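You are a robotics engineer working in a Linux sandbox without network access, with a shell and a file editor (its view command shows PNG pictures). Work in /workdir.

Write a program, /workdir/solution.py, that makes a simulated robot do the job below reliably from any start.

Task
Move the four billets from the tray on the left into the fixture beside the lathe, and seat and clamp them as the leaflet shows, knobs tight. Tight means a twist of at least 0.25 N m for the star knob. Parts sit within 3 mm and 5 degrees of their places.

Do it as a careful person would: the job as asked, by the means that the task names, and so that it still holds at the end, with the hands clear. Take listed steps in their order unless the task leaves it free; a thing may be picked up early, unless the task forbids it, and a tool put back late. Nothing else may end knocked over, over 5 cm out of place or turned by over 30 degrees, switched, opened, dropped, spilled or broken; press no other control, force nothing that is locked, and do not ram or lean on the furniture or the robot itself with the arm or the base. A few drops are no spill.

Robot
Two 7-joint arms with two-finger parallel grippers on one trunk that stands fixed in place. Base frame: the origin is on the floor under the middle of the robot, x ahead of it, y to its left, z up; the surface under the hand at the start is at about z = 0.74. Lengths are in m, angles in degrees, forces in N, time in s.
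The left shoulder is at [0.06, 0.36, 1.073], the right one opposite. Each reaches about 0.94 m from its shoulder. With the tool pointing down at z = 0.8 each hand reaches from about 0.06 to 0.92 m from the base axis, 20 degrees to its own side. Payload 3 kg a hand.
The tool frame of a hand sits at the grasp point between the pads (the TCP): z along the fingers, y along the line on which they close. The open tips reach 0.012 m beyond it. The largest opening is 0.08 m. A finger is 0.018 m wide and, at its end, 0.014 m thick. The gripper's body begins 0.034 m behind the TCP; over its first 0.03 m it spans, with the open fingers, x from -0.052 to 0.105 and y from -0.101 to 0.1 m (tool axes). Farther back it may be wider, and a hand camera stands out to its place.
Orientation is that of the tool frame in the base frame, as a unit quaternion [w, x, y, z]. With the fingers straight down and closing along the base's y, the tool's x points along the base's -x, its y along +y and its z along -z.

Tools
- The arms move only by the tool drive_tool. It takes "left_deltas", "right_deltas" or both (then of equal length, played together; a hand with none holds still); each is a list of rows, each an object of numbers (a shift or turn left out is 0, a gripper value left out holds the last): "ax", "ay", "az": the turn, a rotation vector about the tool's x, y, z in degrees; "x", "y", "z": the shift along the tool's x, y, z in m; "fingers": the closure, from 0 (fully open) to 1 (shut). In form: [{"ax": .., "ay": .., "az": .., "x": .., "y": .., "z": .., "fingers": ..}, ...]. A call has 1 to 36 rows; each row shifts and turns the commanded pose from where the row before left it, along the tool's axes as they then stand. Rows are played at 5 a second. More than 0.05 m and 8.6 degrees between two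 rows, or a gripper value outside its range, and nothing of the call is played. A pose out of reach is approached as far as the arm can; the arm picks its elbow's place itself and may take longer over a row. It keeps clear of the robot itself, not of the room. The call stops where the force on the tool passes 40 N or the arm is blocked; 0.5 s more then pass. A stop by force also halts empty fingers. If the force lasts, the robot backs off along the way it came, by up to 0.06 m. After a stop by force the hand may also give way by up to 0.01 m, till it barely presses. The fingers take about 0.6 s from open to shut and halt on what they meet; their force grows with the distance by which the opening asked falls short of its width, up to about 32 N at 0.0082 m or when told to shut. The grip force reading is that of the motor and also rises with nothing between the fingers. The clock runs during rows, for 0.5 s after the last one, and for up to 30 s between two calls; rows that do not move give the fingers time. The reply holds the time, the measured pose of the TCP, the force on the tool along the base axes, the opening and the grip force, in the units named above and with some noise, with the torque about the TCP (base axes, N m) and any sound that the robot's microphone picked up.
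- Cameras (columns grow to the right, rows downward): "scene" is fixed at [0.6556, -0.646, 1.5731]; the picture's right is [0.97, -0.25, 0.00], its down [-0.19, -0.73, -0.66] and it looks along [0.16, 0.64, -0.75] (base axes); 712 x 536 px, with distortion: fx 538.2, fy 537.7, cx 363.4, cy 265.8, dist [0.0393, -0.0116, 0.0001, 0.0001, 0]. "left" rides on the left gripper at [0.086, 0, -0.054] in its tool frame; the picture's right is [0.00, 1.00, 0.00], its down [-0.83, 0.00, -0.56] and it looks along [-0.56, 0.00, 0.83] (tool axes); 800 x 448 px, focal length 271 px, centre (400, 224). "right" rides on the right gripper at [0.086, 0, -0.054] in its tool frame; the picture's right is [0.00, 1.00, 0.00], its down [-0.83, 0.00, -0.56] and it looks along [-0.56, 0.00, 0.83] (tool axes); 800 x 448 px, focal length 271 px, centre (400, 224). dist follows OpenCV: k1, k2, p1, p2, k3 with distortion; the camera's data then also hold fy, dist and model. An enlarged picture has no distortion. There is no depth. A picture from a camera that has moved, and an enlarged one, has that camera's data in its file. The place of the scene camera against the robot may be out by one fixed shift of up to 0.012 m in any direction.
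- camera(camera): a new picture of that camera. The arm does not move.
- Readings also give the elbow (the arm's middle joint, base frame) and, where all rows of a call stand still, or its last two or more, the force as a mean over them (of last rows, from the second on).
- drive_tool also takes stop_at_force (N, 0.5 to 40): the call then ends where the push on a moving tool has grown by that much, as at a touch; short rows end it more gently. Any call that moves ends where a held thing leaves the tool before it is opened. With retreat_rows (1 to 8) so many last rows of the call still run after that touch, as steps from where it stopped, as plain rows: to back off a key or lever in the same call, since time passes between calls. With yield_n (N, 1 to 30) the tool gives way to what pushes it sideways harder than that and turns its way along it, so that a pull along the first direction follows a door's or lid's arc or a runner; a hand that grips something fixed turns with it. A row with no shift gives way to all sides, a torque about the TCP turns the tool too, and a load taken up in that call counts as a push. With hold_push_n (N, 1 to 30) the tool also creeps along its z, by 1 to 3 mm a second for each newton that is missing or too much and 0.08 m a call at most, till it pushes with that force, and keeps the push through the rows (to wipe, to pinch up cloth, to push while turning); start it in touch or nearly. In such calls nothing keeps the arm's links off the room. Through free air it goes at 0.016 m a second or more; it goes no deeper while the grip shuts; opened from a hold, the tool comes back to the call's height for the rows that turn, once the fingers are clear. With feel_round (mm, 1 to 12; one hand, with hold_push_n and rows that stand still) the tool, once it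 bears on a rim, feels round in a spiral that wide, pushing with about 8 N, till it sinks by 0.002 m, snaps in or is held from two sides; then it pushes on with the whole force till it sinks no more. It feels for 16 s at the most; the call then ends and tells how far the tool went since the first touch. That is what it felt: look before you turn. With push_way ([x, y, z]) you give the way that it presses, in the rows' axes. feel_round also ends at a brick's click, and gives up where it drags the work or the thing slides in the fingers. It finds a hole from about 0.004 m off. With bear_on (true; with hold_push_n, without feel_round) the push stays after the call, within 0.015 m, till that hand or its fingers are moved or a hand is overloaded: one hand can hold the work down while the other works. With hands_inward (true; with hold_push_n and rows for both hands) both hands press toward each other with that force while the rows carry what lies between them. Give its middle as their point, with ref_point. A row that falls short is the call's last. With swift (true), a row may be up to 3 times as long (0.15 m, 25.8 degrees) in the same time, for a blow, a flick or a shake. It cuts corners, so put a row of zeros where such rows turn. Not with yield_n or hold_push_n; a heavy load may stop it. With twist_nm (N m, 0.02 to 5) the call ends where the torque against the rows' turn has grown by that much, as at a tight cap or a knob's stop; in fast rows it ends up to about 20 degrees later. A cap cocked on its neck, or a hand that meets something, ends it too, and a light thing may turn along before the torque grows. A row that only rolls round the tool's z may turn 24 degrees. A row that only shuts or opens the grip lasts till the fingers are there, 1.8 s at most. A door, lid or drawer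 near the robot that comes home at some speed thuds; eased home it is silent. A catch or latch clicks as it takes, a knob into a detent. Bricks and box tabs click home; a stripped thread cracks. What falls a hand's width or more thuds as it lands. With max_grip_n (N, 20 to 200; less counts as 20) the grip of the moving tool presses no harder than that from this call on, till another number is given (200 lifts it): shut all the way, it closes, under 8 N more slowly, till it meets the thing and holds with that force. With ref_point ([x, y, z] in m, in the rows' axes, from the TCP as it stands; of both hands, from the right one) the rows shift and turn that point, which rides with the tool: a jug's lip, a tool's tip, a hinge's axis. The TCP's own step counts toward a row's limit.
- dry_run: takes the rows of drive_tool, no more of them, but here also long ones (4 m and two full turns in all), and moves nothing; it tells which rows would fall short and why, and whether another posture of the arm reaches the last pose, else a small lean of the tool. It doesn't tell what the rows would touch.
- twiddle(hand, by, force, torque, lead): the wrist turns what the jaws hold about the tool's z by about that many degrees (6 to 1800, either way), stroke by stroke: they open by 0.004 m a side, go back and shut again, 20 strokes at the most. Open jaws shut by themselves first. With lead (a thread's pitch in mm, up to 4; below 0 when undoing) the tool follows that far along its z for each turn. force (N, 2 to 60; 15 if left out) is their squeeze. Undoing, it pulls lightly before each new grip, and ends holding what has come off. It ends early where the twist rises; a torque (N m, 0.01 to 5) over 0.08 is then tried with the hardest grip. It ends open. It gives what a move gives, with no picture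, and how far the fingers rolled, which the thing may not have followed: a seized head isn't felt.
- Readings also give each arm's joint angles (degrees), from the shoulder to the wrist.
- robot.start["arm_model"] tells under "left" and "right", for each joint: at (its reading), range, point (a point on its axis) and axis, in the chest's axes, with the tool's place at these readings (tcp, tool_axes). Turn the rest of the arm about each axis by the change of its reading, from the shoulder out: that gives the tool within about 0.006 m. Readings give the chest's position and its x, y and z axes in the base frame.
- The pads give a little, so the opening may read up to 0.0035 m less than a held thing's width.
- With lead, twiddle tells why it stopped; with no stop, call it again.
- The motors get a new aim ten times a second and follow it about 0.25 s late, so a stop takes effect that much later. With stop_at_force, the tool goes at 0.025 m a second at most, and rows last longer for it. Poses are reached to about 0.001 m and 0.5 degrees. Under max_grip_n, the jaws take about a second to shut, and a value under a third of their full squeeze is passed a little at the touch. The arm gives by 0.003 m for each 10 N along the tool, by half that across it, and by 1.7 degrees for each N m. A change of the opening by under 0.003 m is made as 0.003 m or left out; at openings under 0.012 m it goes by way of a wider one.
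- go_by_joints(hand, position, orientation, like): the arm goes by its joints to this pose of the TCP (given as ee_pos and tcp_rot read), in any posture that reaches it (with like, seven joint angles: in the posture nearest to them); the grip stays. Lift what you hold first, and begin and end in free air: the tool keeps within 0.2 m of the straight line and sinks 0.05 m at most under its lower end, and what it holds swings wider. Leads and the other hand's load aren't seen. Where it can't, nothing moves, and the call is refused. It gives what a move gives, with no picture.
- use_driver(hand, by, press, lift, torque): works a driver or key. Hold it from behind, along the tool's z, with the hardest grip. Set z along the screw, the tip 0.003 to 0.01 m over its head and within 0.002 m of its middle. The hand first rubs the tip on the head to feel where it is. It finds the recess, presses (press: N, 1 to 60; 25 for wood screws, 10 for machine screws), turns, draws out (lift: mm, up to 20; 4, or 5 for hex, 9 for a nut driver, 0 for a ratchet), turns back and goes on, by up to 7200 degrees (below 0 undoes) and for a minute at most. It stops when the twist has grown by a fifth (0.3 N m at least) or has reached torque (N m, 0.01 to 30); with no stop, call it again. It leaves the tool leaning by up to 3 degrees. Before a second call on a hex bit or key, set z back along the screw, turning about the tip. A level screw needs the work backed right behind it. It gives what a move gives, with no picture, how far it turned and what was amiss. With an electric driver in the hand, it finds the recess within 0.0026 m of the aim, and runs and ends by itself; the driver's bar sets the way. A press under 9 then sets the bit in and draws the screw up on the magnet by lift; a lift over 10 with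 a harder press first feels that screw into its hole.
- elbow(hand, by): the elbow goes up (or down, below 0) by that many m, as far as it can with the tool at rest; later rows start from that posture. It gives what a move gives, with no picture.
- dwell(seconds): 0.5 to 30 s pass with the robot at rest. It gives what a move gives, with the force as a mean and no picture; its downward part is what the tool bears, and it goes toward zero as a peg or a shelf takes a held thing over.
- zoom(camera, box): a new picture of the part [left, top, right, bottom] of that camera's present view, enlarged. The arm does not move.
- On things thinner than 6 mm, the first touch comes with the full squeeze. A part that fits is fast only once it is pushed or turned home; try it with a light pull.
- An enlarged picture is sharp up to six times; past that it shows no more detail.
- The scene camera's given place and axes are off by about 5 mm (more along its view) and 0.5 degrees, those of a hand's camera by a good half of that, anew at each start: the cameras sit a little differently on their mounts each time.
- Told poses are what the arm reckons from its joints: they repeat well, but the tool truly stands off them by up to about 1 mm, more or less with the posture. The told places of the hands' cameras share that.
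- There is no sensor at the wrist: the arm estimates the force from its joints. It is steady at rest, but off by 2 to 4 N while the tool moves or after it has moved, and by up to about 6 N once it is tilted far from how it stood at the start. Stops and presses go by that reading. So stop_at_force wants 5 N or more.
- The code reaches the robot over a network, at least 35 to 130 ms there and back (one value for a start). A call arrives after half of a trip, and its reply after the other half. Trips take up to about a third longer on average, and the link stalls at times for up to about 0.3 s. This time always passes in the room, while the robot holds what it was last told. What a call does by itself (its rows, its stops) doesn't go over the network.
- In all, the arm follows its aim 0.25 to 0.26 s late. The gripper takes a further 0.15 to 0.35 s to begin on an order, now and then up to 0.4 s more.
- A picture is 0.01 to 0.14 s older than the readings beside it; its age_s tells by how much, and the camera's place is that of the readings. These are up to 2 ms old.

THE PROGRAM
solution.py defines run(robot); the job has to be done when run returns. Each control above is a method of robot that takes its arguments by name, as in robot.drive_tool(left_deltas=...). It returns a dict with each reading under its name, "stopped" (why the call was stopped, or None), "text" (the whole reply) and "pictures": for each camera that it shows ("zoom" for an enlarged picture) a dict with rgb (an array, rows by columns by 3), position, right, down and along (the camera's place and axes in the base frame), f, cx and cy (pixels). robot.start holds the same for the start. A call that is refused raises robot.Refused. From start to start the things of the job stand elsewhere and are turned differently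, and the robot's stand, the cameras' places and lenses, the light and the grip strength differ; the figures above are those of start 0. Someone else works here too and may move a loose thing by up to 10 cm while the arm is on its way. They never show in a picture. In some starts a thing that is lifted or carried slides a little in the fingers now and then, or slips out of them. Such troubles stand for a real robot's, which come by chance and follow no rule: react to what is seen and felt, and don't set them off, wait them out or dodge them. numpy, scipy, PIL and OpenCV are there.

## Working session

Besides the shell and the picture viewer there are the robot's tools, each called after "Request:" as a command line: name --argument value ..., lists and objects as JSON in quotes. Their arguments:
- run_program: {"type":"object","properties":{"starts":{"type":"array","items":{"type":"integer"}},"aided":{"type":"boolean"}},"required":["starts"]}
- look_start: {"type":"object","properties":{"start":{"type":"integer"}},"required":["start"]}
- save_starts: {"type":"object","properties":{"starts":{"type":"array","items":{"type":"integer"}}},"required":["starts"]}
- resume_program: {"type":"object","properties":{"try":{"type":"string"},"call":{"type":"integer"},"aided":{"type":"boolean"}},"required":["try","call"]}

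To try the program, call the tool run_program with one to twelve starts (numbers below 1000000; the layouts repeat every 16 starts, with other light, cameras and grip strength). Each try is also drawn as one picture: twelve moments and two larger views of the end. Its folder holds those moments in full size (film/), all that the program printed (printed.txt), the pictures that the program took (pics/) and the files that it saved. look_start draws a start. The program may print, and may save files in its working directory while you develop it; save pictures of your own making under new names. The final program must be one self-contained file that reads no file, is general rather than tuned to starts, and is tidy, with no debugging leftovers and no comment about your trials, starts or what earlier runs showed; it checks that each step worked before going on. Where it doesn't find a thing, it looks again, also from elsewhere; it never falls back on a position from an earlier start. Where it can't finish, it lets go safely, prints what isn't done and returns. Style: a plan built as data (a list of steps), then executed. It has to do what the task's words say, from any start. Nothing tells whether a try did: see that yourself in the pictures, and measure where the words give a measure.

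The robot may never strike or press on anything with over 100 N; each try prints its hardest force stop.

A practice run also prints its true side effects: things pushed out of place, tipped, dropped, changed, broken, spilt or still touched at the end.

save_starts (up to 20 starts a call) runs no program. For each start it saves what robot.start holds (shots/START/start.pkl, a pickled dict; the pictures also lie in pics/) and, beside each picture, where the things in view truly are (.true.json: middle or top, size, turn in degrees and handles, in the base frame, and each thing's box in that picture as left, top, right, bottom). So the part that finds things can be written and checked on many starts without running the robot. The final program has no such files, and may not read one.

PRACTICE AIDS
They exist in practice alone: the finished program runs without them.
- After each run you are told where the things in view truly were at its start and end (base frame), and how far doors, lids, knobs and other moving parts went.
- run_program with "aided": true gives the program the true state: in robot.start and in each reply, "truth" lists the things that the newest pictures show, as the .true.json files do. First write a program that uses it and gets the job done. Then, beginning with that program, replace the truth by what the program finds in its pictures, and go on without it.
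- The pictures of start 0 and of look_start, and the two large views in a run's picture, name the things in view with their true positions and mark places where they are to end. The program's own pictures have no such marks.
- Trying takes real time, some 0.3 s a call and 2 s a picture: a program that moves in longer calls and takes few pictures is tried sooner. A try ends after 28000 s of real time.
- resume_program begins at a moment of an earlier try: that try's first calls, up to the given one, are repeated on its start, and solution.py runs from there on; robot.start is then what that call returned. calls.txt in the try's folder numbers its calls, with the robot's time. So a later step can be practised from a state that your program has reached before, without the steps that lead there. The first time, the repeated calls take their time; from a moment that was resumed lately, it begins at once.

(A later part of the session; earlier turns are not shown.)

```bash
cd /workdir; cat src/a_core.py src/b_shapes.py src/c_plan.py
```

```text
import contextlib
import itertools
from dataclasses import dataclass

import cv2
import numpy as np
from scipy.ndimage import map_coordinates
from scipy.optimize import least_squares
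from scipy.spatial.distance import cdist
from scipy.spatial.transform import Rotation


class Trouble(Exception):
    """An attempt did not work; the scene has to be looked at again."""


# ---------------------------------------------------------------- poses

UP = np.array([0.0, 0.0, 1.0])


def frame(position=(0, 0, 0), heading=0.0, tilt=0.0, roll=0.0):
    """A pose as a 4 x 4 matrix. A positive tilt swings the frame's underside ahead."""
    pose = np.eye(4)
    pose[:3, :3] = Rotation.from_euler("ZYX", [heading, -tilt, roll], degrees=True).as_matrix()
    pose[:3, 3] = position
    return pose


def angles(poses):
    """Heading, tilt and roll of a pose, or of each of many."""
    ahead = poses[..., :3, 0]
    return np.degrees([np.arctan2(ahead[..., 1], ahead[..., 0]), np.arcsin(np.clip(ahead[..., 2], -1, 1)),
                       np.arctan2(poses[..., 2, 1], poses[..., 2, 2])])


def moved(pose, shift=(0, 0, 0), turn=(0, 0, 0)):
    """A pose after a shift and a turn (a rotation vector in degrees) about its own origin."""
    result = pose.copy()
    result[:3, :3] = Rotation.from_rotvec(turn, degrees=True).as_matrix() @ pose[:3, :3]
    result[:3, 3] += shift
    return result


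def turn_of(pose):
    return Rotation.from_matrix(pose[:3, :3]).as_rotvec(degrees=True)


def raised(pose, by):
    return moved(pose, by * UP)


def apply(pose, points):
    return np.asarray(points) @ pose[:3, :3].T + pose[:3, 3]


def inverse(pose):
    return np.linalg.inv(pose)


def unit(vectors):
    return vectors / np.linalg.norm(vectors, axis=-1, keepdims=True)


def distance(a, b):
    return float(np.linalg.norm(a[:3, 3] - b[:3, 3]))


def lean(pose):
    """Degrees by which a pose is off upright."""
    return float(np.degrees(np.arccos(np.clip(pose[2, 2], -1, 1))))


def bearing(vectors):
    return np.degrees(np.arctan2(vectors[..., 1], vectors[..., 0]))


def wrapped(angle, period=360.0):
    return (angle + period / 2) % period - period / 2


def steps(reach, step):
    """Values from minus to plus a reach."""
    return np.arange(-round(reach / step), round(reach / step) + 1) * step


def grid(xs, ys, zs=(0.0,)):
    return np.array(list(itertools.product(xs, ys, zs)))


def first(pair):
    return pair[0]


# ---------------------------------------------------------------- solids
# A convex solid is given by how far it reaches along each of these directions.

FACETS = unit(np.array([way for way in itertools.product((-1, 0, 1), repeat=3) if any(way)]))


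def hull(points):
    return (points @ FACETS.T).max(-2)


def gaps(solids, pose, points):
    """Distance of each point from the nearest of the solids, which stand at a pose."""
    reach = np.float32(FACETS @ pose[:3, :3].T @ (points - pose[:3, 3]).T)
    return (reach - np.float32(solids)[..., None]).max(1).min(0)


def hidden(solids, pose, eye, points):
    """Which points the solids, standing at a pose, hide from an eye."""
    reach = apply(inverse(pose), np.vstack([eye, points])) @ FACETS.T
    way = reach[0] - reach[1:] + 1e-12
    cut = (solids[:, None] - reach[1:]) / way
    return (np.where(way < 0, cut, 0).max(2) < np.where(way > 0, cut, 1).min(2)).any(0)


# ---------------------------------------------------------------- shapes

def ring(radius, count=36):
    turn = np.arange(count) * 2 * np.pi / count
    return np.c_[np.cos(turn), np.sin(turn), np.zeros(count)] * np.reshape(radius, (-1, 1))


def polygon(corners, spacing):
    """An outline through corners (x, y) that are listed anticlockwise."""
    corners = np.c_[corners, np.zeros(len(corners))]
    return np.vstack([np.linspace(a, b, int(np.linalg.norm(b - a) / spacing) + 1, endpoint=False)
                      for a, b in zip(corners, np.roll(corners, -1, 0))])


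def slab(length, width, corner, spacing):
    """The outline of a rectangle with its corners cut off."""
    x, y = length / 2, width / 2
    half = np.array([(x - corner, -y), (x, corner - y), (x, y - corner), (x - corner, y)])
    return polygon(np.vstack([half, -half]), spacing)


class Tier:
    """An outline (or a mere axis), swept along a profile of (outset, height) corners in mm from the top down.
    The faces of a dull one can't be told apart, so only its silhouette shows; an insert has a colour of its own."""

    def __init__(self, profile, outline=None, at=(0, 0, 0), solid=True, dull=False, insert=False):
        self.shows, self.insert = np.not_equal if dull else np.logical_or, insert
        outline = (ring(1e-6) if outline is None else outline) + at
        ahead = np.roll(outline, -1, 0)
        along, middle = unit(ahead - outline), (ahead + outline) / 2
        self.outward = outward = np.cross(along, UP)
        profile = np.array(profile) / 1000
        rims = [middle + outset * outward + height * UP for outset, height in profile]
        faces = [unit(out * UP - rise * outward) for out, rise in np.diff(profile, axis=0)]
        self.creases = np.vstack([np.stack([rim, along, above, below], 1)
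                                  for rim, above, below in zip(rims[1:], faces, faces[1:])])
        widest = profile[profile[:, 0] == profile[:, 0].max()]
        self.girth = outline + widest[0, 0] * unit(outward + np.roll(outward, 1, 0))
        self.heights = np.arange(widest[0, 1] - 0.001, widest[-1, 1], -0.002) if solid else np.zeros(0)
        self.solid = hull(np.vstack(rims)) if solid else None
        self.skin = np.vstack([np.stack([a + (b - a) * (k + 0.5) / count, face], 1)[::2]
                               for a, b, face in zip(rims, rims[1:], faces)
                               for count in [int(np.linalg.norm(b[0] - a[0]) / 0.008) + 1] for k in range(count)])

    def edges(self, eye):
        """Points and directions of the creases that are turned toward an eye, and of the outlines of the flanks."""
        points, along, above, below = self.creases.transpose(1, 0, 2)
        facing = self.shows(((eye - points) * above).sum(1) > 0, ((eye - points) * below).sum(1) > 0)
        near_side = ((eye - (self.girth + np.roll(self.girth, -1, 0)) / 2) * self.outward).sum(1) > 0
        flanks = (self.girth[near_side != np.roll(near_side, 1), None] + self.heights[:, None] * UP).reshape(-1, 3)
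        return np.vstack([points[facing], flanks]), np.vstack([along[facing], np.tile(UP, (len(flanks), 1))])


class Shape:
    """A rigid thing made of tiers; its origin is the middle of its top face. A bore is (radius, top, bottom) in mm."""

    def __init__(self, *tiers, bore=None):
        self.tiers, self.bore = tiers, bore
        tiers = [tier for tier in tiers if tier.solid is not None]
        self.solids = np.array([tier.solid for tier in tiers])
        self.skin = np.vstack([tier.skin[:, 0] for tier in tiers])
        self.coat, self.normals = np.vstack([tier.skin for tier in tiers if not tier.insert]).transpose(1, 0, 2)
        self.middle = (self.skin.min(0) + self.skin.max(0)) / 2

    def far_rim(self, eye):
        """Points and directions of what an eye sees of the bore's other end."""
        radius, *ends = np.divide(self.bore, 1000)
        near, far = sorted(ends, key=lambda height: abs(height - eye[2]))
        rim = ring(radius) + far * UP
        mouth = rim + (eye - rim) * (near - far) / (eye[2] - far)
        rim = rim[np.linalg.norm(mouth[:, :2], axis=1) < radius - 0.0005]
        return np.stack([rim, np.cross(UP, rim) / radius])

    def edges(self, pose, eye):
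        """Points and directions, in the shape's own frame, of the edges that an eye can see."""
        eye = apply(inverse(pose), eye)
        found = [self.far_rim(eye)] if self.bore else []
        for tier in self.tiers:
            points, along = tier.edges(eye)
            cores = [other.solid - (0.003 if other is tier else 0.0003) for other in self.tiers if other.solid is not None]
            seen = ~hidden(np.array(cores), np.eye(4), eye, points)
            found.append(np.stack([points[seen], along[seen]]))
        return np.concatenate(found, 1)


def hole(radius, at=(0, 0, 0)):
    return Tier([(radius, -1), (radius, 0), (radius + 1, 0)], at=at, solid=False)


def bush(bore):
    return Shape(Tier([(bore, -5), (bore, -1.5), (bore + 1.5, 0), (25, 0), (26, -1), (26, -10), (22, -10)]),
                 Tier([(22, -10), (22, -27), (21, -28), (bore, -28), (bore, -23)]), bore=(bore, -1.5, -28))


def billet(radius, length):
    end = [(7, -5), (7, -1), (8, 0), (radius - 1, 0), (radius, -1)]
    return Shape(Tier(end + [(outset, -length - height) for outset, height in reversed(end)]))


FEET = grid((-0.048, 0.048), [0])


def strap():
    return Shape(Tier([(-11, 0), (0, 0), (0, -14), (-11, -14)], slab(0.128, 0.024, 0.004, 0.004), dull=True),
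                 Tier([(7, -14), (4.5, -14), (4.5, 0), (7, 0)], solid=False),
                 *[Tier([(0, -14), (7, -14), (4.5, -21)], at=at, dull=True, insert=True) for at in FEET])


def knob():
    star = ring(0.0185 + 0.0015 * np.sin(np.arange(48) * np.pi / 4), 48)
    return Shape(Tier([(-12, 0), (0, 0), (0, -15), (-6, -15)], star), hole(4.4),
                 Tier([(11, -15), (11, -27), (4.4, -27), (4.4, -22)], insert=True))


POCKETS = {"far left": (0.048, 0.05), "near left": (-0.048, 0.05),
           "far right": (0.048, -0.05), "near right": (-0.048, -0.05)}
STUDS = {"left": (0.0, 0.05, 0.083), "right": (0.0, -0.05, 0.0705)}
PLATE = (0.180, 0.210, 0.030)
ARROW = np.array([(-0.086, -0.012), (-0.066, 0.0), (-0.086, 0.012)])
FIXTURE = Shape(
    Tier([(-80, 0), (0, 0), (0, -30)], slab(*PLATE[:2], 0.008, 0.005)),
    Tier([(-1, 0), (0, 0), (1, 0)], polygon(ARROW, 0.002), solid=False),
    *[Tier([(22.3, -5), (22.3, -1), (23.3, 0), (25, 0)], at=(*at, 0), solid=False) for at in POCKETS.values()],
    *[hole(6.5, at) for at in grid((-0.022, 0.022), (-0.092, 0.092))],
    *[Tier([(0, 0), (4, 0), (4, -1000 * at[2])], at=at) for at in STUDS.values()])


# ---------------------------------------------------------------- the parts and the plan

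class Grip:
    """A width between the jaws, and the hand's poses on a part at every tilt about the line on which they close."""

    def __init__(self, width, depth, along=0.0, roll=0, out=0.0, back=0.0):
        self.width, self.depth = width, depth
        middle = frame((along, 0, -depth), roll=roll) @ frame(out * UP)
        self.holds = np.array([middle @ frame(tilt=tilt) @ frame(back * UP) for tilt in range(-180, 180, 2)])


@dataclass(eq=False)
class Part:
    name: str
    shape: Shape
    colour: tuple  # ranges of hue, saturation and value
    grips: tuple  # the usual one first
    turns: np.ndarray  # those that leave it the same to the jaws
    period: int  # degrees of turn after which it looks the same; 0 if it is round
    travel: float  # from first meeting its place to being seated
    drop: float  # it is let go this far above its seat
    stands: tuple  # how far above the bench it may be, as laid out first
    falls: tuple  # postures in which it may lie after a fall
    stopovers: tuple  # how it may be put on the bench last before it is seated, and how before that


def turns(spacing):
    return np.array([frame(heading=heading) for heading in range(0, 360, spacing)])


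def laid(held, rest):
    """At each heading, the posture in which a part is let go and that in which it comes to rest."""
    return [(turn @ held, turn @ rest) for turn in turns(45)]


BLACK = ((-180, 180), (0.0, 0.45), (0.0, 0.34))
BRONZE = ((18, 41), (0.45, 1.0), (0.15, 3.0))
BRASS = ((35, 75), (0.43, 1.0), (0.15, 3.0))
RED = ((-20, 16), (0.4, 1.0), (0.25, 3.0))
PALE = ((-180, 180), (0.0, 0.22), (0.32, 3.0))
WOOD = np.array([0.50, 0.445, 0.335])
BACK = 0.005  # a grip with the fingertips keeps a slanting hand off the bench
UPRIGHT, ASLANT, LYING, INVERTED = (frame(tilt=tilt) for tilt in (0, 78, 90, 180))
PROPPED = (frame(tilt=40), frame(tilt=135))
STANDING = [(UPRIGHT, UPRIGHT)]


def bush_part(name, bore, colour):
    grips = (Grip(0.052, -0.002), Grip(0.052, 0.005, back=BACK), Grip(0.044, 0.023, back=BACK))
    return Part(name, bush(bore), colour, grips, turns(15), period=0, travel=0.018, drop=0.004, stands=(0.0,),
                falls=(ASLANT, LYING, INVERTED, *PROPPED), stopovers=(STANDING, laid(LYING, ASLANT)))


def billet_part(name, radius, length, colour):
    width, middle = radius / 500, length / 2000
    grips = (Grip(width, 0.008), Grip(width, 0.013, back=BACK), Grip(width, middle, back=BACK),
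             Grip(2 * middle, middle, roll=90))
    end_for_end = np.vstack([turns(15), frame((0, 0, -2 * middle), tilt=180) @ turns(15)])
    return Part(name, billet(radius, length), colour, grips, end_for_end, period=0, travel=0.029, drop=0.001,
                stands=(0.002,), falls=(LYING, ASLANT, PROPPED[0]), stopovers=(STANDING, laid(LYING, LYING)))


def strap_part():
    sides = [(0.024, 0, 0.012), (0.014, 90, 0.011), (0.027, 42, 0.007), (0.027, -42, 0.007)]
    grips = [Grip(0.024, 0.005, along) for along in (0.0, 0.02, 0.04)]
    grips += [Grip(width, 0.007, along, roll + over, out) for width, roll, out in sides
              for over in (0, 180) for along in (0.02, 0.04)]
    falls = [frame(roll=roll) for roll in (42, 90, 180)]
    stopovers = (laid(UPRIGHT, UPRIGHT) + laid(LYING, LYING), [way for fall in falls for way in laid(fall, fall)])
    return Part("strap clamp", strap(), BLACK, tuple(grips), turns(180), period=180, travel=0.027, drop=0.001,
                stands=(0.009, 0.0, 0.015), falls=(LYING, *falls), stopovers=stopovers)


def knob_part():
    grips = (Grip(0.038, 0.006), Grip(0.038, 0.0075, back=BACK), Grip(0.022, 0.025, back=BACK))
    falls = [frame(tilt=tilt) @ frame(heading=spin) for tilt in (54, 90, 135) for spin in (0, 30)]
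    return Part("star knob", knob(), RED, grips, turns(30), period=60, travel=0.0055, drop=0.0, stands=(0.0,),
                falls=(*falls, INVERTED), stopovers=(STANDING, laid(LYING, LYING)))


BLACK_BUSH = bush_part("black seat bush", 18.3, BLACK)
BRONZE_BUSH = bush_part("bronze seat bush", 15.3, BRONZE)
LONG_BILLET = billet_part("long aluminium billet", 18, 75, PALE)
SHORT_BILLET = billet_part("short brass billet", 15, 62, BRASS)
STRAP, KNOB = strap_part(), knob_part()
PARTS = (KNOB, BRONZE_BUSH, BLACK_BUSH, SHORT_BILLET, LONG_BILLET, STRAP)


@dataclass
class Step:
    action: str
    part: Part
    place: str
    height: float  # of the part's top face above the fixture's plate, once the step is done

    def __str__(self):
        return f"{self.action} the {self.place} {self.part.name}"

    def seat(self, fixture):
        return fixture @ frame((*{**POCKETS, **STUDS}[self.place][:2], self.height))


PLAN = [
    Step("seat", BLACK_BUSH, "far left", 0.010),
    Step("seat", BLACK_BUSH, "near left", 0.010),
    Step("seat", BRONZE_BUSH, "far right", 0.010),
    Step("seat", BRONZE_BUSH, "near right", 0.010),
    Step("seat", LONG_BILLET, "far left", 0.056),
    Step("seat", LONG_BILLET, "near left", 0.056),
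    Step("seat", SHORT_BILLET, "far right", 0.043),
    Step("seat", SHORT_BILLET, "near right", 0.043),
    Step("seat", STRAP, "left", 0.0705),
    Step("seat", STRAP, "right", 0.0575),
    Step("seat", KNOB, "left", 0.1045),
    Step("tighten", KNOB, "left", 0.0975),
    Step("seat", KNOB, "right", 0.092),
    Step("tighten", KNOB, "right", 0.0845),
]
STROKES, STROKE, STROKE_LEAD, STROKE_TILT = 30, 120, 0.0005, 12  # by which a knob is run down its stud
SURE_TWIST, AMPLE_TWIST = 0.42, 0.6  # N m; they exceed the 0.25 that counts as tight by more than a reading errs
```

```bash
cd /workdir; cat src/d_vision.py src/e_arm.py
```

```text
# ---------------------------------------------------------------- seeing

FAINT = 0.25  # the least slope of the root of brightness, per pixel, that counts as an edge
LIKELY = 0.56  # the least likeness at which a thing counts as seen
CLEARLY = 0.07  # the gain in likeness for which a less expected pose is believed
CHANCE = 0.35  # the likeness that wrong poses get by chance
PATCH = 0.0015
NO_SHIFT = np.zeros((1, 3))
FIXTURE_SPREAD, MOUNT_SPREAD = [0.01, 0.01, 0.01, 0, 0, 3], [0.004, 0.004, 0.004, 1, 1, 1]


class Picture:
    """A hand camera's picture. Screens are (solids, pose) pairs that may hide what is looked for."""

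    def __init__(self, shot, mount, balance, screen):
        self.told = frame(shot["position"])
        axes = np.transpose([shot["right"], shot["down"], shot["along"]])
        self.told[:3, :3] = Rotation.from_matrix(axes).as_matrix()
        self.mount, self.balance, self.screen = mount, balance, screen
        self.focal, self.centre = float(shot["f"]), np.float32([shot["cx"], shot["cy"]]) - 0.5
        self.rgb = cv2.GaussianBlur(np.float32(shot["rgb"]), (0, 0), 0.8)
        across, down = (cv2.Scharr(np.sqrt(self.rgb + 4), -1, k, 1 - k, scale=1 / 32) for k in (1, 0))
        moments = np.stack([across ** 2 - down ** 2, 2 * across * down, across ** 2 + down ** 2], 2).sum(3)
        moments = cv2.GaussianBlur(moments, (0, 0), 1.0)
        self.grain = moments[..., :2] / (moments[..., 2:] + FAINT ** 2)

    @property
    def eye(self):
        return (self.told @ self.mount)[:3, 3]

    def project(self, points, shifts=None):
        """The pixels of points; with shifts, a row of them for each shift."""
        camera = self.told @ self.mount
        local = (points - camera[:3, 3]) @ camera[:3, :3]
        if shifts is not None:
            local = np.float32(local) + np.float32(shifts @ camera[:3, :3])[:, None]
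        return self.centre + self.focal * local[..., :2] / np.maximum(local[..., 2:], 1e-3)

    def shows(self, points, screens):
        pixels = self.project(points)
        seen = ((pixels > 2) & (pixels < np.array(self.rgb.shape[1::-1]) - 3)).all(1)
        for solids, pose in [self.screen, *screens]:
            seen[seen] = ~hidden(solids + 0.0015, pose, self.eye, points[seen])
        return seen

    @staticmethod
    def sample(image, pixels):
        shaped = np.float32(pixels).reshape(-1, pixels.shape[-2], 2)
        return cv2.remap(image, shaped, None, cv2.INTER_LINEAR).reshape(*pixels.shape[:-1], -1)

    def colours(self, points):
        return self.sample(self.rgb, self.project(points)) * self.balance

    def has(self, colour, points):
        """At which points the picture has a colour."""
        hsv = cv2.cvtColor(np.float32(self.colours(points)).reshape(1, -1, 3), cv2.COLOR_RGB2HSV).reshape(points.shape)
        hsv[..., 0] = wrapped(hsv[..., 0])
        low, high = np.transpose(colour)
        return ((hsv >= low) & (hsv <= high)).all(-1)

    def edges(self, shape, pose, screens):
        """The shape's edge points that should show, one to a patch of pixels, and their normals in the picture."""
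        points, along = shape.edges(pose, self.eye)
        seen = self.shows(apply(pose, points), screens)
        points, along = points[seen & (seen.mean() > 0.3)], along[seen & (seen.mean() > 0.3)]
        pixels = self.project(apply(pose, points))
        run = self.project(apply(pose, points + 1e-4 * along)) - pixels
        patch = self.focal * PATCH / np.linalg.norm(pose[:3, 3] - self.eye)
        _, apart = np.unique(pixels // patch @ [1, 10000], return_index=True)
        return points[apart], unit(run[apart, ::-1] * [1, -1])

    def agreement(self, shape, pose, screens, shifts=NO_SHIFT, most=1000):
        """For each shift of the pose, from 0 to 1, how well the picture's edges run along the shape's at each point."""
        points, normals = self.edges(shape, pose, screens)
        if not len(points):
            return None
        some = slice(None, None, len(points) // most + 1)
        grain = self.sample(self.grain, self.project(apply(pose, points[some]), shifts))
        across, down = np.float32(normals[some].T)
        return np.maximum(grain[..., 0] * (across ** 2 - down ** 2) + grain[..., 1] * (2 * across * down), 0)

    def match(self, shape, pose, screens, window):
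        """Pairs the shape's edge points with the picture's edges within a window (m) of them."""
        points, normals = self.edges(shape, pose, screens)
        if not len(points):
            return points, normals, normals
        scale = self.focal / np.linalg.norm(pose[:3, 3] - self.eye)
        span = max(window * scale, 1.5)
        offsets = steps(span + 1, 0.5)
        pixels = self.project(apply(pose, points))
        tones = self.sample(self.rgb, pixels[:, None] + offsets[:, None] * normals[:, None])
        tones /= 2 * np.sqrt(tones.mean(1, keepdims=True) + 4)
        slope = np.linalg.norm(tones[:, 2:] - tones[:, :-2], axis=2)
        before, peak, after, offsets = slope[:, :-2], slope[:, 1:-1], slope[:, 2:], offsets[2:-2]
        merit = peak / (peak + 3 * FAINT) * np.exp(-(offsets / span) ** 2)
        merit *= (peak > before) & (peak >= after) & (peak > FAINT)
        rows = np.flatnonzero(merit.max(1) > 0)
        best = (rows, merit[rows].argmax(1))
        offset = offsets[best[1]] + (before[best] - after[best]) / (before[best] + after[best] - 2 * peak[best]) / 4
        return points[rows], pixels[rows] + offset[:, None] * normals[rows], normals[rows] / scale


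def likeness(pictures, shape, pose, screens):
    """How like the shape the pictures that show its pose are, from 0 to 1; None if none does."""
    scores = [each.mean() for picture in pictures if (each := picture.agreement(shape, pose, screens)) is not None]
    return float(np.mean(scores)) if scores else None


def fit(pictures, shape, pose, screens, spread, windows=(0.002, 0.0012, 0.0008, 0.0005), axes=np.eye(3)):
    """The pose at which a shape fits the pictures best. The spread tells how far its shift (m) along the axes and its
    turn (degrees) about them may be off; with six more values the mount of the pictures' camera is corrected too."""
    mount = pictures[0].mount

    def suppose(values):
        change = values * spread
        for picture in pictures if len(spread) > 6 else ():
            picture.mount = mount @ moved(np.eye(4), change[6:9], change[9:])
        return moved(pose, axes @ change[:3], axes @ change[3:6])

    def misses(values):
        guess = suppose(values)
        return np.concatenate([values] + [((picture.project(apply(guess, points)) - pixels) * normals).sum(1) / 0.0005
                                          for picture, (points, pixels, normals) in zip(pictures, matches)])

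    values = np.zeros(len(spread))
    for window in windows:
        matches = [picture.match(shape, suppose(values), screens, window) for picture in pictures]
        values = least_squares(misses, values, bounds=(-1, 1), loss="cauchy", f_scale=window / 0.0015, max_nfev=6).x
    return suppose(values)


def locate(pictures, shape, poses, shifts, screens, spread, axes=np.eye(3)):
    """Tries every shift of every pose and fits the most promising; gives the likeness and the pose
    of the one that explains the most edges."""
    def best_shift(pose, shifts):
        seen = [each for picture in pictures if (each := picture.agreement(shape, pose, screens, shifts)) is not None]
        evidence = (np.hstack(seen) - CHANCE).sum(1) if seen else [-np.inf]
        return max(evidence), moved(pose, shifts[np.argmax(evidence)])

    guesses = sorted((best_shift(pose, shifts @ axes.T) for pose in poses), key=first, reverse=True)[:3]
    fits = [best_shift(fit(pictures, shape, pose, screens, spread, axes=axes), NO_SHIFT) for _, pose in guesses]
    _, pose = max(fits, key=first, default=(0, np.eye(4)))
    return likeness(pictures, shape, pose, screens) or 0.0, pose


def find_fixture(picture, height):
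    """Tries the fixture's shape round each small red patch that may be its arrow; None if it fits nowhere."""
    xs, ys = picture.eye[0] + steps(0.5, 0.003), picture.eye[1] + steps(0.5, 0.003)
    cells = grid(xs, ys, [height]).reshape(len(xs), len(ys), 3)
    red = np.uint8(picture.has(RED, cells))
    _, _, sizes, middles = cv2.connectedComponentsWithStats(red)
    arrow = frame((*ARROW.mean(0), 0))
    poses = [frame(cells[round(row), round(column)], heading) @ inverse(arrow)
             for size, (column, row) in zip(sizes[1:, 4], middles[1:]) if 8 < size < 60 for heading in range(0, 360, 3)]
    score, pose = locate([picture], FIXTURE, poses, grid(*[steps(0.004, 0.002)] * 2), [], FIXTURE_SPREAD)
    return pose if score > LIKELY else None


def reconcile(pictures, rough):
    """The fixture's pose on which one camera's pictures agree, once its mount is corrected in them."""
    shifts = grid(*[steps(0.018, 0.002)] * 2, steps(0.012, 0.004))
    apart = [(picture, *locate([picture], FIXTURE, [rough], shifts, [], FIXTURE_SPREAD)) for picture in pictures]
    rows = [np.c_[np.eye(3), -picture.told[:3, :3], pose[:3, 3] - rough[:3, 3]] for picture, score, pose in apart if score > LIKELY]
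    system = np.vstack(rows + [0.1 * np.eye(6, 7)])
    errors = np.linalg.lstsq(system[:, :6], system[:, 6], rcond=None)[0]
    pictures[0].mount = frame(errors[3:])
    return fit(pictures, FIXTURE, moved(rough, errors[:3]), [], FIXTURE_SPREAD + MOUNT_SPREAD,
               (0.004, 0.003, 0.002, 0.001, 0.001))


# ---------------------------------------------------------------- arms
# Hand poses use the tool frame turned over: z runs up the wrist and the camera looks toward x.

FLIP = np.diag([-1.0, 1.0, -1.0, 1.0])
OPENING = 0.08
CAMERA, SIGHT = np.array([-0.086, 0, 0.054]), np.array([0.56, 0, -0.83])
SPIRAL = [0.0005 * np.sqrt(k) * np.array([np.cos(2.4 * k), np.sin(2.4 * k), 0]) for k in range(24)]
EASY_POSTURE = [0, -20, 0, 140, 0, 55, 0]
WRIST_BACK, WRIST_ASIDE, WRIST_RADIUS, ARM_LENGTH = 0.207, 0.088, 0.06, 0.7193


class Hand:
    """The room that a hand takes up at an opening."""

    BODY = [  # x, y and z ranges
        ((-0.0185, 0.0185), (-0.103, 0.103), (0.035, 0.115)),
        ((-0.032, 0.032), (-0.032, 0.032), (0.094, 0.115)),  # flange
        ((-0.060, 0.060), (-0.085, 0.085), (0.112, 0.200)),  # last link
        ((0.018, 0.053), (-0.017, 0.017), (0.046, 0.084)),  # box opposite the camera
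        ((-0.060, -0.030), (-0.007, 0.007), (0.079, 0.102)),  # camera stalk
        ((-0.090, -0.060), (-0.007, 0.007), (0.068, 0.092)),
        ((-0.112, -0.075), (-0.014, 0.014), (0.049, 0.085)),  # camera
    ]
    FINGER = [  # y counts outward from the pad's face
        ((-0.0095, 0.0095), (0.000, 0.015), (-0.0108, 0.009)),
        ((-0.0105, 0.0105), (0.004, 0.022), (0.009, 0.018)),
        ((-0.0110, 0.0110), (0.008, 0.027), (0.018, 0.036)),
    ]

    def __init__(self, opening):
        fingers = [(xs, side * (opening / 2 + np.array(ys)), zs) for xs, ys, zs in self.FINGER for side in (1, -1)]
        corners = np.array([grid(*box) for box in fingers + self.BODY])
        self.solids, self.skin = hull(corners), np.vstack(corners)
        self.in_view = self.solids[:len(fingers) + 1]


class Arm:
    """Moves one arm through absolute hand poses and takes its camera's pictures."""

    def __init__(self, robot, name):
        self.robot, self.name, self.reading = robot, name, robot.start
        self.side = 1 if name == "left" else -1
        model = robot.start["arm_model"][name]
        self.shoulder = np.add(robot.start["chest position"], model["point"][1])
        self.middle = self.side * np.mean(model["range"][6])
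        self.rest = frame(self.shoulder + (0.42, 0.08 * self.side, -0.03))
        self.start_afresh()
        self.mount, self.balance = np.eye(4), np.full(3, 1 / 255)
        self.fixture = None  # as this arm reckons it
        self.load = None  # the move whose thing is in the jaws

    def read(self, what):
        return self.reading[f"{self.name}_{what}"]

    def measured(self):
        pose = frame(self.read("ee_pos"))
        pose[:3, :3] = Rotation.from_quat(np.roll(self.read("tcp_rot"), -1)).as_matrix()
        return pose @ FLIP

    def start_afresh(self):
        """The motors aim at the pose that is wanted, corrected by a trim."""
        self.pose, self.trim, self.aim = self.measured(), np.eye(4), self.measured() @ FLIP

    def picture(self, shot):
        return Picture(shot, self.mount, self.balance, (Hand(self.read("grip_width")).in_view, self.measured()))

    def look(self):
        return self.picture(self.robot.camera(camera=self.name)["pictures"][self.name])

    def wrist(self, poses):
        """Where the wrist is when the arm reaches for a pose as directly as it can."""
        up = poses[..., :3, 2]
        behind = poses[..., :3, 3] + WRIST_BACK * up
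        aside = behind - self.shoulder
        return behind - WRIST_ASIDE * unit(aside - (aside * up).sum(-1, keepdims=True) * up)

    def slack(self, poses):
        """The reach that is left at a pose."""
        return ARM_LENGTH - np.linalg.norm(self.wrist(poses) - self.shoulder, axis=-1)

    def twist(self, poses):
        """Degrees between the last joint at a pose and the middle of its range."""
        return wrapped(bearing(poses[..., :3, 0]) - bearing(poses[..., :3, 3] - self.shoulder) - self.middle)

    def comfort(self, poses):
        """From 0 to 1: how easily the arm takes up a pose."""
        _, tilt, roll = angles(poses)
        outward = unit((poses[..., :3, 3] - self.shoulder) * [1, 1, 0])
        twist = abs(self.twist(poses)) + np.degrees(abs(np.cross(poses[..., :3, 2], outward)[..., 2]))
        ease = np.minimum(np.sqrt(np.maximum(self.slack(poses), 0) / 0.025), (158 - twist) / 40).clip(0, 1)
        return ease * (abs(roll) < 16) * (-62 < tilt) * (tilt < 46) * (1 - abs(tilt) / 150 - twist / 1500)

    def drawn_in(self, pose, by):
        return moved(pose, by * unit((self.shoulder - pose[:3, 3]) * [1, 1, 0]))

    def viewpoint(self, target, away, swing, tilt):
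        """A pose from which the camera looks at a target, as far as the arm reaches."""
        pose = frame((0, 0, 0), bearing(target - self.shoulder) + swing * self.side, tilt)
        pose[:3, 3] = target - apply(pose, CAMERA + away * SIGHT)
        while self.slack(pose) < 0.03:
            pose = self.drawn_in(pose, 0.01)
        return pose

    def line(self, start, goal, shift, turn=8.0):
        """Poses from start to goal, so far apart at most, turning the way that the wrist allows."""
        before, after = angles(start), angles(goal)
        swing = self.twist(goal) - self.twist(start)
        after[0] = before[0] + swing + wrapped(after[0] - before[0] - swing)
        way = goal[:3, 3] - start[:3, 3]
        count = int(np.ceil(max(np.linalg.norm(way) / shift, np.linalg.norm(after - before) / turn, 1e-6)))
        return [frame(start[:3, 3] + way * share, *(before + (after - before) * share))
                for share in np.arange(1, count + 1) / count]

    def drive(self, rows, **options):
        self.reading = self.robot.drive_tool(**{f"{self.name}_deltas": rows}, **options)
        return self.reading["stopped"]

    def row_to(self, pose):
        """The robot rounds its rows; what one row loses by that, the next makes up."""
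        step = inverse(self.aim) @ pose @ self.trim @ FLIP
        shift, turn = step[:3, 3].round(4), turn_of(step).round(2)
        self.pose, self.aim = pose, self.aim @ moved(np.eye(4), shift, turn)
        return dict(zip(("x", "y", "z", "ax", "ay", "az"), map(float, [*shift, *turn])))

    def follow(self, poses, **options):
        """Plays the poses; tells why the arm stopped short, if it did."""
        for begin in range(0, len(poses), 36):
            if stopped := self.drive([self.row_to(pose) for pose in poses[begin:begin + 36]], **options):
                self.start_afresh()
                return stopped
        return None

    def travel(self, *legs):
        """Goes through free air to one pose after another, each at its speed, easing off at each."""
        for legs in (legs, legs[-1:]):
            poses, before = [], self.pose
            for corner, speed in legs:
                if not np.allclose(before, corner, atol=1e-5):
                    leg = self.line(before, corner, speed / 5)
                    poses += leg[:-1] + self.line(([before] + leg)[-2], corner, speed / 10, 4.0) + [corner]
                    before = corner
            if stopped := self.follow(poses):
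                raise Trouble(f"the {self.name} arm {stopped}")
            if distance(self.pose, self.measured()) < 0.004:
                return
            self.start_afresh()
        raise Trouble(f"the {self.name} arm fell short")

    def wound(self):
        """Degrees by which the upper arm has rolled; that adds up from move to move, and costs reach."""
        return abs(self.read("joint angles")[2])

    def unwind(self):
        """Brings the elbow back on top while the hand is at rest."""
        turn = np.roll(Rotation.from_matrix((self.rest @ FLIP)[:3, :3]).as_quat(), 1)
        with contextlib.suppress(self.robot.Refused):
            self.reading = self.robot.go_by_joints(hand=self.name, position=self.rest[:3, 3].tolist(),
                                                   orientation=turn.tolist(), like=EASY_POSTURE)
            self.start_afresh()

    def settle(self, goal):
        """Takes up a nearby pose as exactly as the arm can."""
        for _ in range(3):
            self.travel((goal, 0.04))
            miss = inverse(self.pose) @ self.measured()
            if np.linalg.norm(miss[:3, 3]) < 0.0004 and np.linalg.norm(turn_of(miss)) < 0.35:
                return
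            correction = moved(np.eye(4), 0.7 * miss[:3, 3], 0.7 * turn_of(miss))
            self.pose, self.trim = self.pose @ correction, inverse(correction) @ self.trim

    def feel(self, goal, force):
        """Goes slowly toward a pose until it meets this force; gives the way that is left."""
        self.follow(self.line(self.pose, goal, 0.004), stop_at_force=force)
        return distance(self.measured(), goal)

    def ease_down(self, goal):
        """Lowers the hand in short steps and feels round where the held part catches; tells whether it got there."""
        aside = np.zeros(3)
        for pose in self.line(self.pose, goal, 0.0025):
            for probe in SPIRAL:
                if self.follow([moved(pose, aside + probe)]):
                    return False
                if self.measured()[2, 3] < max(pose[2, 3] + 0.0015, goal[2, 3] + 0.0025):
                    aside += probe
                    break
            else:
                return False
        return True

    def set_fingers(self, opening):
        self.drive([{"fingers": float(np.clip(1 - opening / OPENING, 0, 1))}] * 2)
        return self.read("grip_width")

    def pull_up(self, goal, idle):
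        """Turns the hand toward a pose bit by bit until the twist on it is ample; gives the greatest that it felt."""
        twist = 0.0
        for pose in self.line(self.pose, goal, 0.01, 3.0):
            if twist > AMPLE_TWIST or self.follow([pose]):
                break
            twist = max(twist, self.read("moment")[2] - idle)
        return twist
```

```bash
cd /workdir; cat src/f_bench.py
```

```text
# ---------------------------------------------------------------- the bench

CELL, TILE, SIGHT_RANGE = 0.006, 0.06, 0.55
TRIES, RIVALS = 28, 4  # guesses that are fitted in the search for a part, and of those at one place in one posture
AMPLE = 0.016  # more room than this is not measured
LOW_CLUTTER = 0.02  # the height of tray rims and the like
LOW_CARRY = 0.04  # a part that is lifted this far passes over a bush or a knob
BOARD_SLOPE, BOARD_HEIGHT = 2.8, 0.27  # of the standing leaflet


@dataclass(eq=False)
class Thing:
    part: Part
    pose: np.ndarray
    seated: bool = False

    @property
    def skin(self):
        return apply(self.pose, self.part.shape.skin)

    def gap(self, points):
        return gaps(self.part.shape.solids, self.pose, points).min(initial=np.inf)


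def spins(part):
    """Turns about its own axis that the jaws don't tell apart, though a picture does."""
    return turns(15)[:4] if part is KNOB else [UPRIGHT]


def right_way_up(pictures, pose, screens):
    """A strap's pose or the overturned one, whichever has its feet where the pictures are brighter than the bar."""
    def shine(pose, picture):
        feet, bar = (apply(pose, np.vstack([at + ring(0.002, 6) for at in FEET * share]) - depth * UP)
                     for share, depth in ((1, 0.017), (0.5, 0.014)))
        facing = max(unit(pose[:3, 3] - picture.eye) @ pose[:3, 2] - 0.2, 0)
        gain = np.log(picture.colours(feet).mean(1) + 0.02) - np.log(picture.colours(bar).mean(1) + 0.02)
        return facing * ((gain - 0.6) * picture.shows(feet, screens) * picture.shows(bar, screens)).sum()

    return max((pose, pose @ frame((0, 0, -0.014), roll=180)), key=lambda pose: sum(shine(pose, each) for each in pictures))


def unspun(part, pose, like):
    """A measured pose, turned about the part's own axis to be like another, where the jaws don't mind that turn."""
    return pose if part is STRAP else pose @ frame(heading=-bearing((inverse(like) @ pose)[:3, 0]))


def looseness(part, level):
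    """How far the fit of a part may stray from where it is thought to be."""
    tip = 0 if level else 8
    return [0.005, 0.005, 0.004, tip, tip, 8 if part.period or tip else 0]


def tipped(part, pose):
    """A part's pose, tipped every way about its middle."""
    middle = frame(part.shape.middle)
    return [pose @ middle @ frame(tilt=tilt, roll=roll) @ spin @ inverse(middle)
            for tilt, roll, _ in grid(*[steps(24, 8)] * 2) if np.hypot(tilt, roll) < 26 for spin in spins(part)]


def measure(pictures, part, pose, screens):
    """The likeness and the pose of a part near a pose; that it is tipped or raised has to show clearly."""
    plain = locate(pictures, part.shape, pose @ spins(part), grid(*[steps(0.008, 0.001)] * 2), screens,
                   looseness(part, level=lean(pose) < 0.5))
    free = locate(pictures, part.shape, tipped(part, pose), grid(*[steps(0.008, 0.002)] * 2, np.arange(-3, 13, 3) / 1000),
                  screens, looseness(part, level=False))
    return free if free[0] > plain[0] + CLEARLY else plain


def depth_in(mask):
    """How far each cell of a chart lies within a mask."""
    return CELL * cv2.distanceTransform(np.uint8(mask), cv2.DIST_L2, 5)


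def large_patches(mask):
    """The patches of a chart that are larger than any part, filled out to their convex hulls."""
    filled = np.zeros(mask.shape, np.uint8)
    for outline in cv2.findContours(np.uint8(mask), cv2.RETR_EXTERNAL, cv2.CHAIN_APPROX_SIMPLE)[0]:
        if cv2.contourArea(outline) * CELL ** 2 > 0.007:
            cv2.fillConvexPoly(filled, cv2.convexHull(outline), 1)
    return filled


class Bench:
    """What is known of the bench: the fixture, the parts, and where the top is bare."""

    def __init__(self, fixture):
        self.fixture, self.things, self.bumps = fixture, [], []
        self.level = fixture[2, 3] - PLATE[2]
        xs, ys = fixture[0, 3] + steps(0.3, CELL), fixture[1, 3] + steps(0.6, CELL)
        self.cells = grid(xs, ys, [self.level]).reshape(len(xs), len(ys), 3)
        self.tiles = apply(fixture, grid(steps(0.24, TILE), steps(0.54, TILE)))
        self.seen, self.bare, self.pale = np.zeros((3, len(xs), len(ys)), bool)
        self.top = np.ones(self.seen.shape)
        self.clutter = self.boards = np.zeros((0, 3))

    def others(self, thing):
        return [other for other in self.things if other is not thing]

    def loose(self, part):
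        """The loose parts of a kind; only those that lie on the fixture, if any do."""
        things = [thing for thing in self.things if thing.part is part and not thing.seated]
        return [thing for thing in things if self.over_plate(thing.skin.mean(0))] or things

    def nearest(self, pose):
        return min(self.things, key=lambda thing: distance(thing.pose, pose))

    def screens(self, but=None):
        return [(FIXTURE.solids, self.fixture)] + [(thing.part.shape.solids, thing.pose) for thing in self.others(but)]

    def obstacles(self, but=None):
        return np.vstack([apply(self.fixture, FIXTURE.skin), self.boards, *self.bumps] + [thing.skin for thing in self.others(but)])

    def missing(self, part):
        needed = sum(step.action == "seat" and step.part is part for step in PLAN)
        return needed - sum(thing.part is part for thing in self.things)

    def over_plate(self, point):
        return (np.abs(apply(inverse(self.fixture), point)[:2]) < np.array(PLATE[:2]) / 2).all()

    def resting(self, part, spot, posture):
        """The pose of a part that lies on the bench, or on the fixture, with its middle over a spot."""
        height = self.level + self.over_plate(spot) * PLATE[2] - apply(posture, part.shape.skin)[:, 2].min()
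        return moved(posture, (*(spot - apply(posture, part.shape.middle))[:2], height))

    def coloured(self, pictures, part, pose):
        """Whether the upward faces of a part at a pose have its colour in any of the pictures."""
        faces = apply(pose, part.shape.coat[part.shape.normals @ pose[2, :3] > 0.6])
        seen = [(picture, faces[picture.shows(faces, self.screens())]) for picture in pictures]
        return any(len(points) > 5 and picture.has(part.colour, points).mean() > 0.55 for picture, points in seen)

    def places(self, picture, part, spots, posture, stand):
        """Poses of a part in a posture, each with the shifts at which the picture has something of its colour."""
        shifts, probes = grid(*[steps(TILE / 2, 0.002)] * 2), ring(part.grips[0].width / 2 - 0.003, 8)
        period = part.period if abs(posture[2, 2]) > 0.99 else 360
        for spot in spots[np.linalg.norm(spots - picture.eye, axis=1) < SIGHT_RANGE]:
            crown = (*spot[:2], stand + apply(self.resting(part, spot, posture), part.shape.skin)[:, 2].max())
            likely = shifts[picture.has(part.colour, crown + shifts[:, None] + probes).mean(1) > 0.3]
            likely = likely[(self.inland(spot + likely) > 0) & picture.shows(crown + likely, self.screens()[1:])]
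            for heading in range(0, period or 1, 6) if len(likely) else ():
                yield raised(self.resting(part, spot, frame(heading=heading) @ posture), stand), likely

    def seats(self, part):
        """Poses of a part that has fallen into one of its seats or stuck there, each with a few shifts."""
        shifts = grid(*[steps(0.004, 0.002)] * 2, np.arange(0, part.travel + 0.002, 0.002))
        for step, (tilt, roll), spin in itertools.product(PLAN, grid(*[steps(6, 6)] * 2)[:, :2], spins(part)):
            if step.part is part:
                yield step.seat(self.fixture) @ frame(tilt=tilt, roll=roll) @ spin, shifts

    def search(self, pictures, part, places, level):
        """Yields, while a part of this kind is missing, the likeliest ones that each picture shows at its places."""
        guesses, tried = [], []
        for picture, candidates in zip(pictures, places) if self.missing(part) else ():
            for pose, shifts in candidates:
                each = picture.agreement(part.shape, pose, [], shifts, most=70)
                scores = np.zeros(1) if each is None else each.mean(1)
                guesses += [(scores[best], moved(pose, shifts[best])) for best in np.argsort(-scores)[:9]
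                            if scores[best] > max(0.85 * scores.max(), 0.7 * LIKELY)]
        for _, pose in sorted(guesses, key=first, reverse=True):
            rivals = [other for other in tried if distance(other, pose) < 0.035 and abs(lean(other) - lean(pose)) < 20]
            if (len(tried) < TRIES and len(rivals) < RIVALS
                    and not any(np.allclose(pose, other, atol=0.006) for other in rivals)
                    and self.plausible(pictures, part, pose, 0.01, 0.6 * LIKELY)):
                tried.append(pose)
        fits = [locate(pictures, part.shape, [pose], NO_SHIFT, self.screens(), looseness(part, level)) if level
                else measure(pictures, part, pose, self.screens()) for pose in tried]
        for _, pose in sorted(fits, key=first, reverse=True):
            if self.missing(part) and self.plausible(pictures, part, pose, 0.004, LIKELY):
                yield Thing(part, pose)

    def plausible(self, pictures, part, pose, give, least):
        return (self.vacant(part, pose, give) and self.coloured(pictures, part, pose)
                and (likeness(pictures, part.shape, pose, self.screens()) or 0) > least)

    def vacant(self, part, pose, give):
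        """Whether a part could be at a pose without reaching further than this into the bench or another thing."""
        skin, middle = apply(pose, part.shape.skin), apply(pose, [part.shape.middle])
        sockets = apply(self.fixture, [(*at[:2], 0) for at in (*POCKETS.values(), *STUDS.values())])
        if abs(pose[2, 2]) > 0.85 and cdist(middle[:, :2], sockets[:, :2]).min() < 0.012:
            return all(thing.part is not part or distance(thing.pose, pose) > 0.02 for thing in self.things)
        return (self.inland(middle).all() and skin[:, 2].min() > self.level - give
                and all(gaps(solids, at, np.vstack([skin, middle])).min() > -give for solids, at in self.screens()))

    def take_stock(self, pictures):
        """Adds the parts that stand as they were laid out."""
        for part in PARTS:
            places = [self.places(picture, part, self.tiles, UPRIGHT, part.stands[0]) for picture in pictures]
            for thing in self.search(pictures, part, places, level=True):
                self.things.append(thing)

    def forget(self, pictures, near):
        """Drops the loose parts near these spots, and those that the pictures don't bear out."""
        for thing in [thing for thing in self.things if not thing.seated]:
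            score = likeness(pictures, thing.part.shape, thing.pose, self.screens(thing))
            if score is not None and (score < 0.8 * LIKELY or any(np.hypot(*(thing.pose[:3, 3] - spot)[:2]) < 0.03 for spot in near)):
                self.things.remove(thing)

    def strays(self, pictures, spot):
        """Yields missing parts that the pictures show round a spot, in any posture."""
        spots = self.tiles[abs(self.tiles - spot).max(1) < 0.25]
        for part in PARTS:
            ways = [(UPRIGHT, stand) for stand in part.stands] + [(posture, 0.002) for posture in part.falls]
            places = [itertools.chain(self.seats(part), *[self.places(picture, part, spots, *way) for way in ways])
                      for picture in pictures]
            yield from self.search(pictures, part, places, level=False)

    def chart(self, pictures):
        """Marks where the pictures show bare wood, low clutter and standing boards."""
        cells = self.cells.reshape(-1, 3)
        seen, bare, pale = np.zeros((3, len(cells)), bool)
        for picture in pictures:
            shown, tone = picture.shows(cells, self.screens()), picture.colours(cells) / WOOD + 1e-3
            seen |= shown
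            bare |= shown & (tone.max(1) < 1.22 * tone.min(1)) & (tone.min(1) > 0.4) & (tone.max(1) < 1.6)
            pale |= shown & picture.has(PALE, cells)
        for known, news in ((self.seen, seen), (self.bare, bare), (self.pale, pale)):
            known.flat[seen] = news[seen]
        taken = cv2.morphologyEx(np.uint8(self.seen & ~self.bare), cv2.MORPH_OPEN, np.ones((2, 2)), anchor=(0, 0))
        rims = (cv2.dilate(taken, None) > 0) & (cv2.dilate(np.uint8(self.bare), None, iterations=2) > 0)
        self.clutter = self.cells[self.seen & ~self.bare & rims] + LOW_CLUTTER * UP
        board = cv2.morphologyEx(np.uint8(self.pale), cv2.MORPH_OPEN, np.ones((3, 3)))
        board = large_patches(cv2.morphologyEx(board, cv2.MORPH_CLOSE, np.ones((11, 11))))
        inset = depth_in(board)
        self.boards = (self.cells + np.minimum(BOARD_SLOPE * inset, BOARD_HEIGHT)[..., None] * UP)[inset > 0.015]
        wood = cv2.erode(large_patches(self.bare), None, iterations=4, borderValue=0)
        self.top = depth_in(wood > cv2.dilate(board, None, iterations=2))

    def inland(self, points):
        """How far points lie within that part of the bench's top where a part can be."""
        return map_coordinates(self.top, (points - self.cells[0, 0]).T[:2] / CELL, order=0)

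    def free_spots(self, arms, but):
        """A few bare spots that both arms reach, with room round them and well away from the bench's edge."""
        cells = self.cells.reshape(-1, 3)
        room = depth_in(self.bare).ravel()
        for solids, pose in self.screens(but):
            room = np.minimum(room, gaps(solids, raised(pose, -0.01), cells))
        farthest = np.max([np.linalg.norm((cells - arm.shoulder)[:, :2], axis=1) for arm in arms], 0)
        merit = 1 + np.minimum(room, 0.065) + np.minimum(self.inland(cells), 0.09) - 0.5 * np.maximum(farthest - 0.72, 0)
        merit[room < 0.04] = 0
        spots = []
        while len(spots) < 4 and merit.max() > 0:
            spots.append(cells[merit.argmax()])
            merit[np.linalg.norm(cells - spots[-1], axis=1) < 0.08] = 0
        return spots

    def gap(self, shape, pose, points):
        """The room between a shape at a pose and the nearest of these points or the bench."""
        skin = apply(pose, shape.skin)
        low, high = skin.min(0), skin.max(0)
        for axis in (2, 1, 0):
            points = points.compress((points[:, axis] > low[axis] - AMPLE) & (points[:, axis] < high[axis] + AMPLE), 0)
        return gaps(shape.solids, pose, points).min(initial=low[2] - self.level)

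    def arm_gap(self, arm, hand, pose, points):
        wrist = arm.wrist(pose)
        nearest = cdist([wrist], points).min(initial=wrist[2] - self.level)
        return min(self.gap(hand, pose, points), nearest - WRIST_RADIUS)

    def ways(self, arm, goal):
        """Yields corners of ways up, across and down to a goal; first those that keep a load low and off the edge."""
        low, high = sorted((arm.pose[2, 3], goal[2, 3]))
        heights = [*np.arange(high, high + 0.25, 0.015), *np.arange(high - 0.015, low - 0.015, -0.015)]
        draws = sorted(itertools.product((0, 0.07, 0.14, 0.21), repeat=2), key=sum)
        margins, lifts = ((0.04, 0.0), (LOW_CARRY, np.inf)) if arm.load else ([0.0], [np.inf])
        for margin, height, lift, draw in itertools.product(margins, heights, lifts, draws):
            ends = (raised(arm.pose, np.clip(height - arm.pose[2, 3], 0, lift)),
                    raised(goal, max(height - goal[2, 3], 0)))
            inner = [arm.drawn_in(end, by) for end, by in zip(ends, draw)]
            if all(self.inland(corner[None, :3, 3]) >= margin for corner, by in zip(inner, draw) if by):
                yield [ends[0], *inner, ends[1]]

    def route(self, arm, goal):
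        """Corners of the first way to a goal that stays in reach and clear of everything."""
        load = arm.load
        hand, points = Hand(arm.read("grip_width")), np.vstack([self.obstacles(load and load.thing), self.clutter])
        for corners in self.ways(arm, goal):
            ends = min(arm.slack(corners[0]), arm.slack(corners[-1]), 0.01)
            path = corners[:1] + [pose for a, b in zip(corners, corners[1:]) for pose in arm.line(a, b, 0.015)]
            carried = [(load.thing.part.shape, pose @ load.held) for pose in path if load]
            if (arm.slack(np.array(path)).min() > max(ends - 0.001, min(arm.slack(arm.pose) - 0.005, 0))
                    and all(self.arm_gap(arm, hand, pose, points) > 0.015 for pose in path)
                    and all(self.gap(shape, pose, points) > 0.015 for shape, pose in carried)):
                return corners + [goal]
        raise Trouble(f"the {arm.name} arm has no free way")
```

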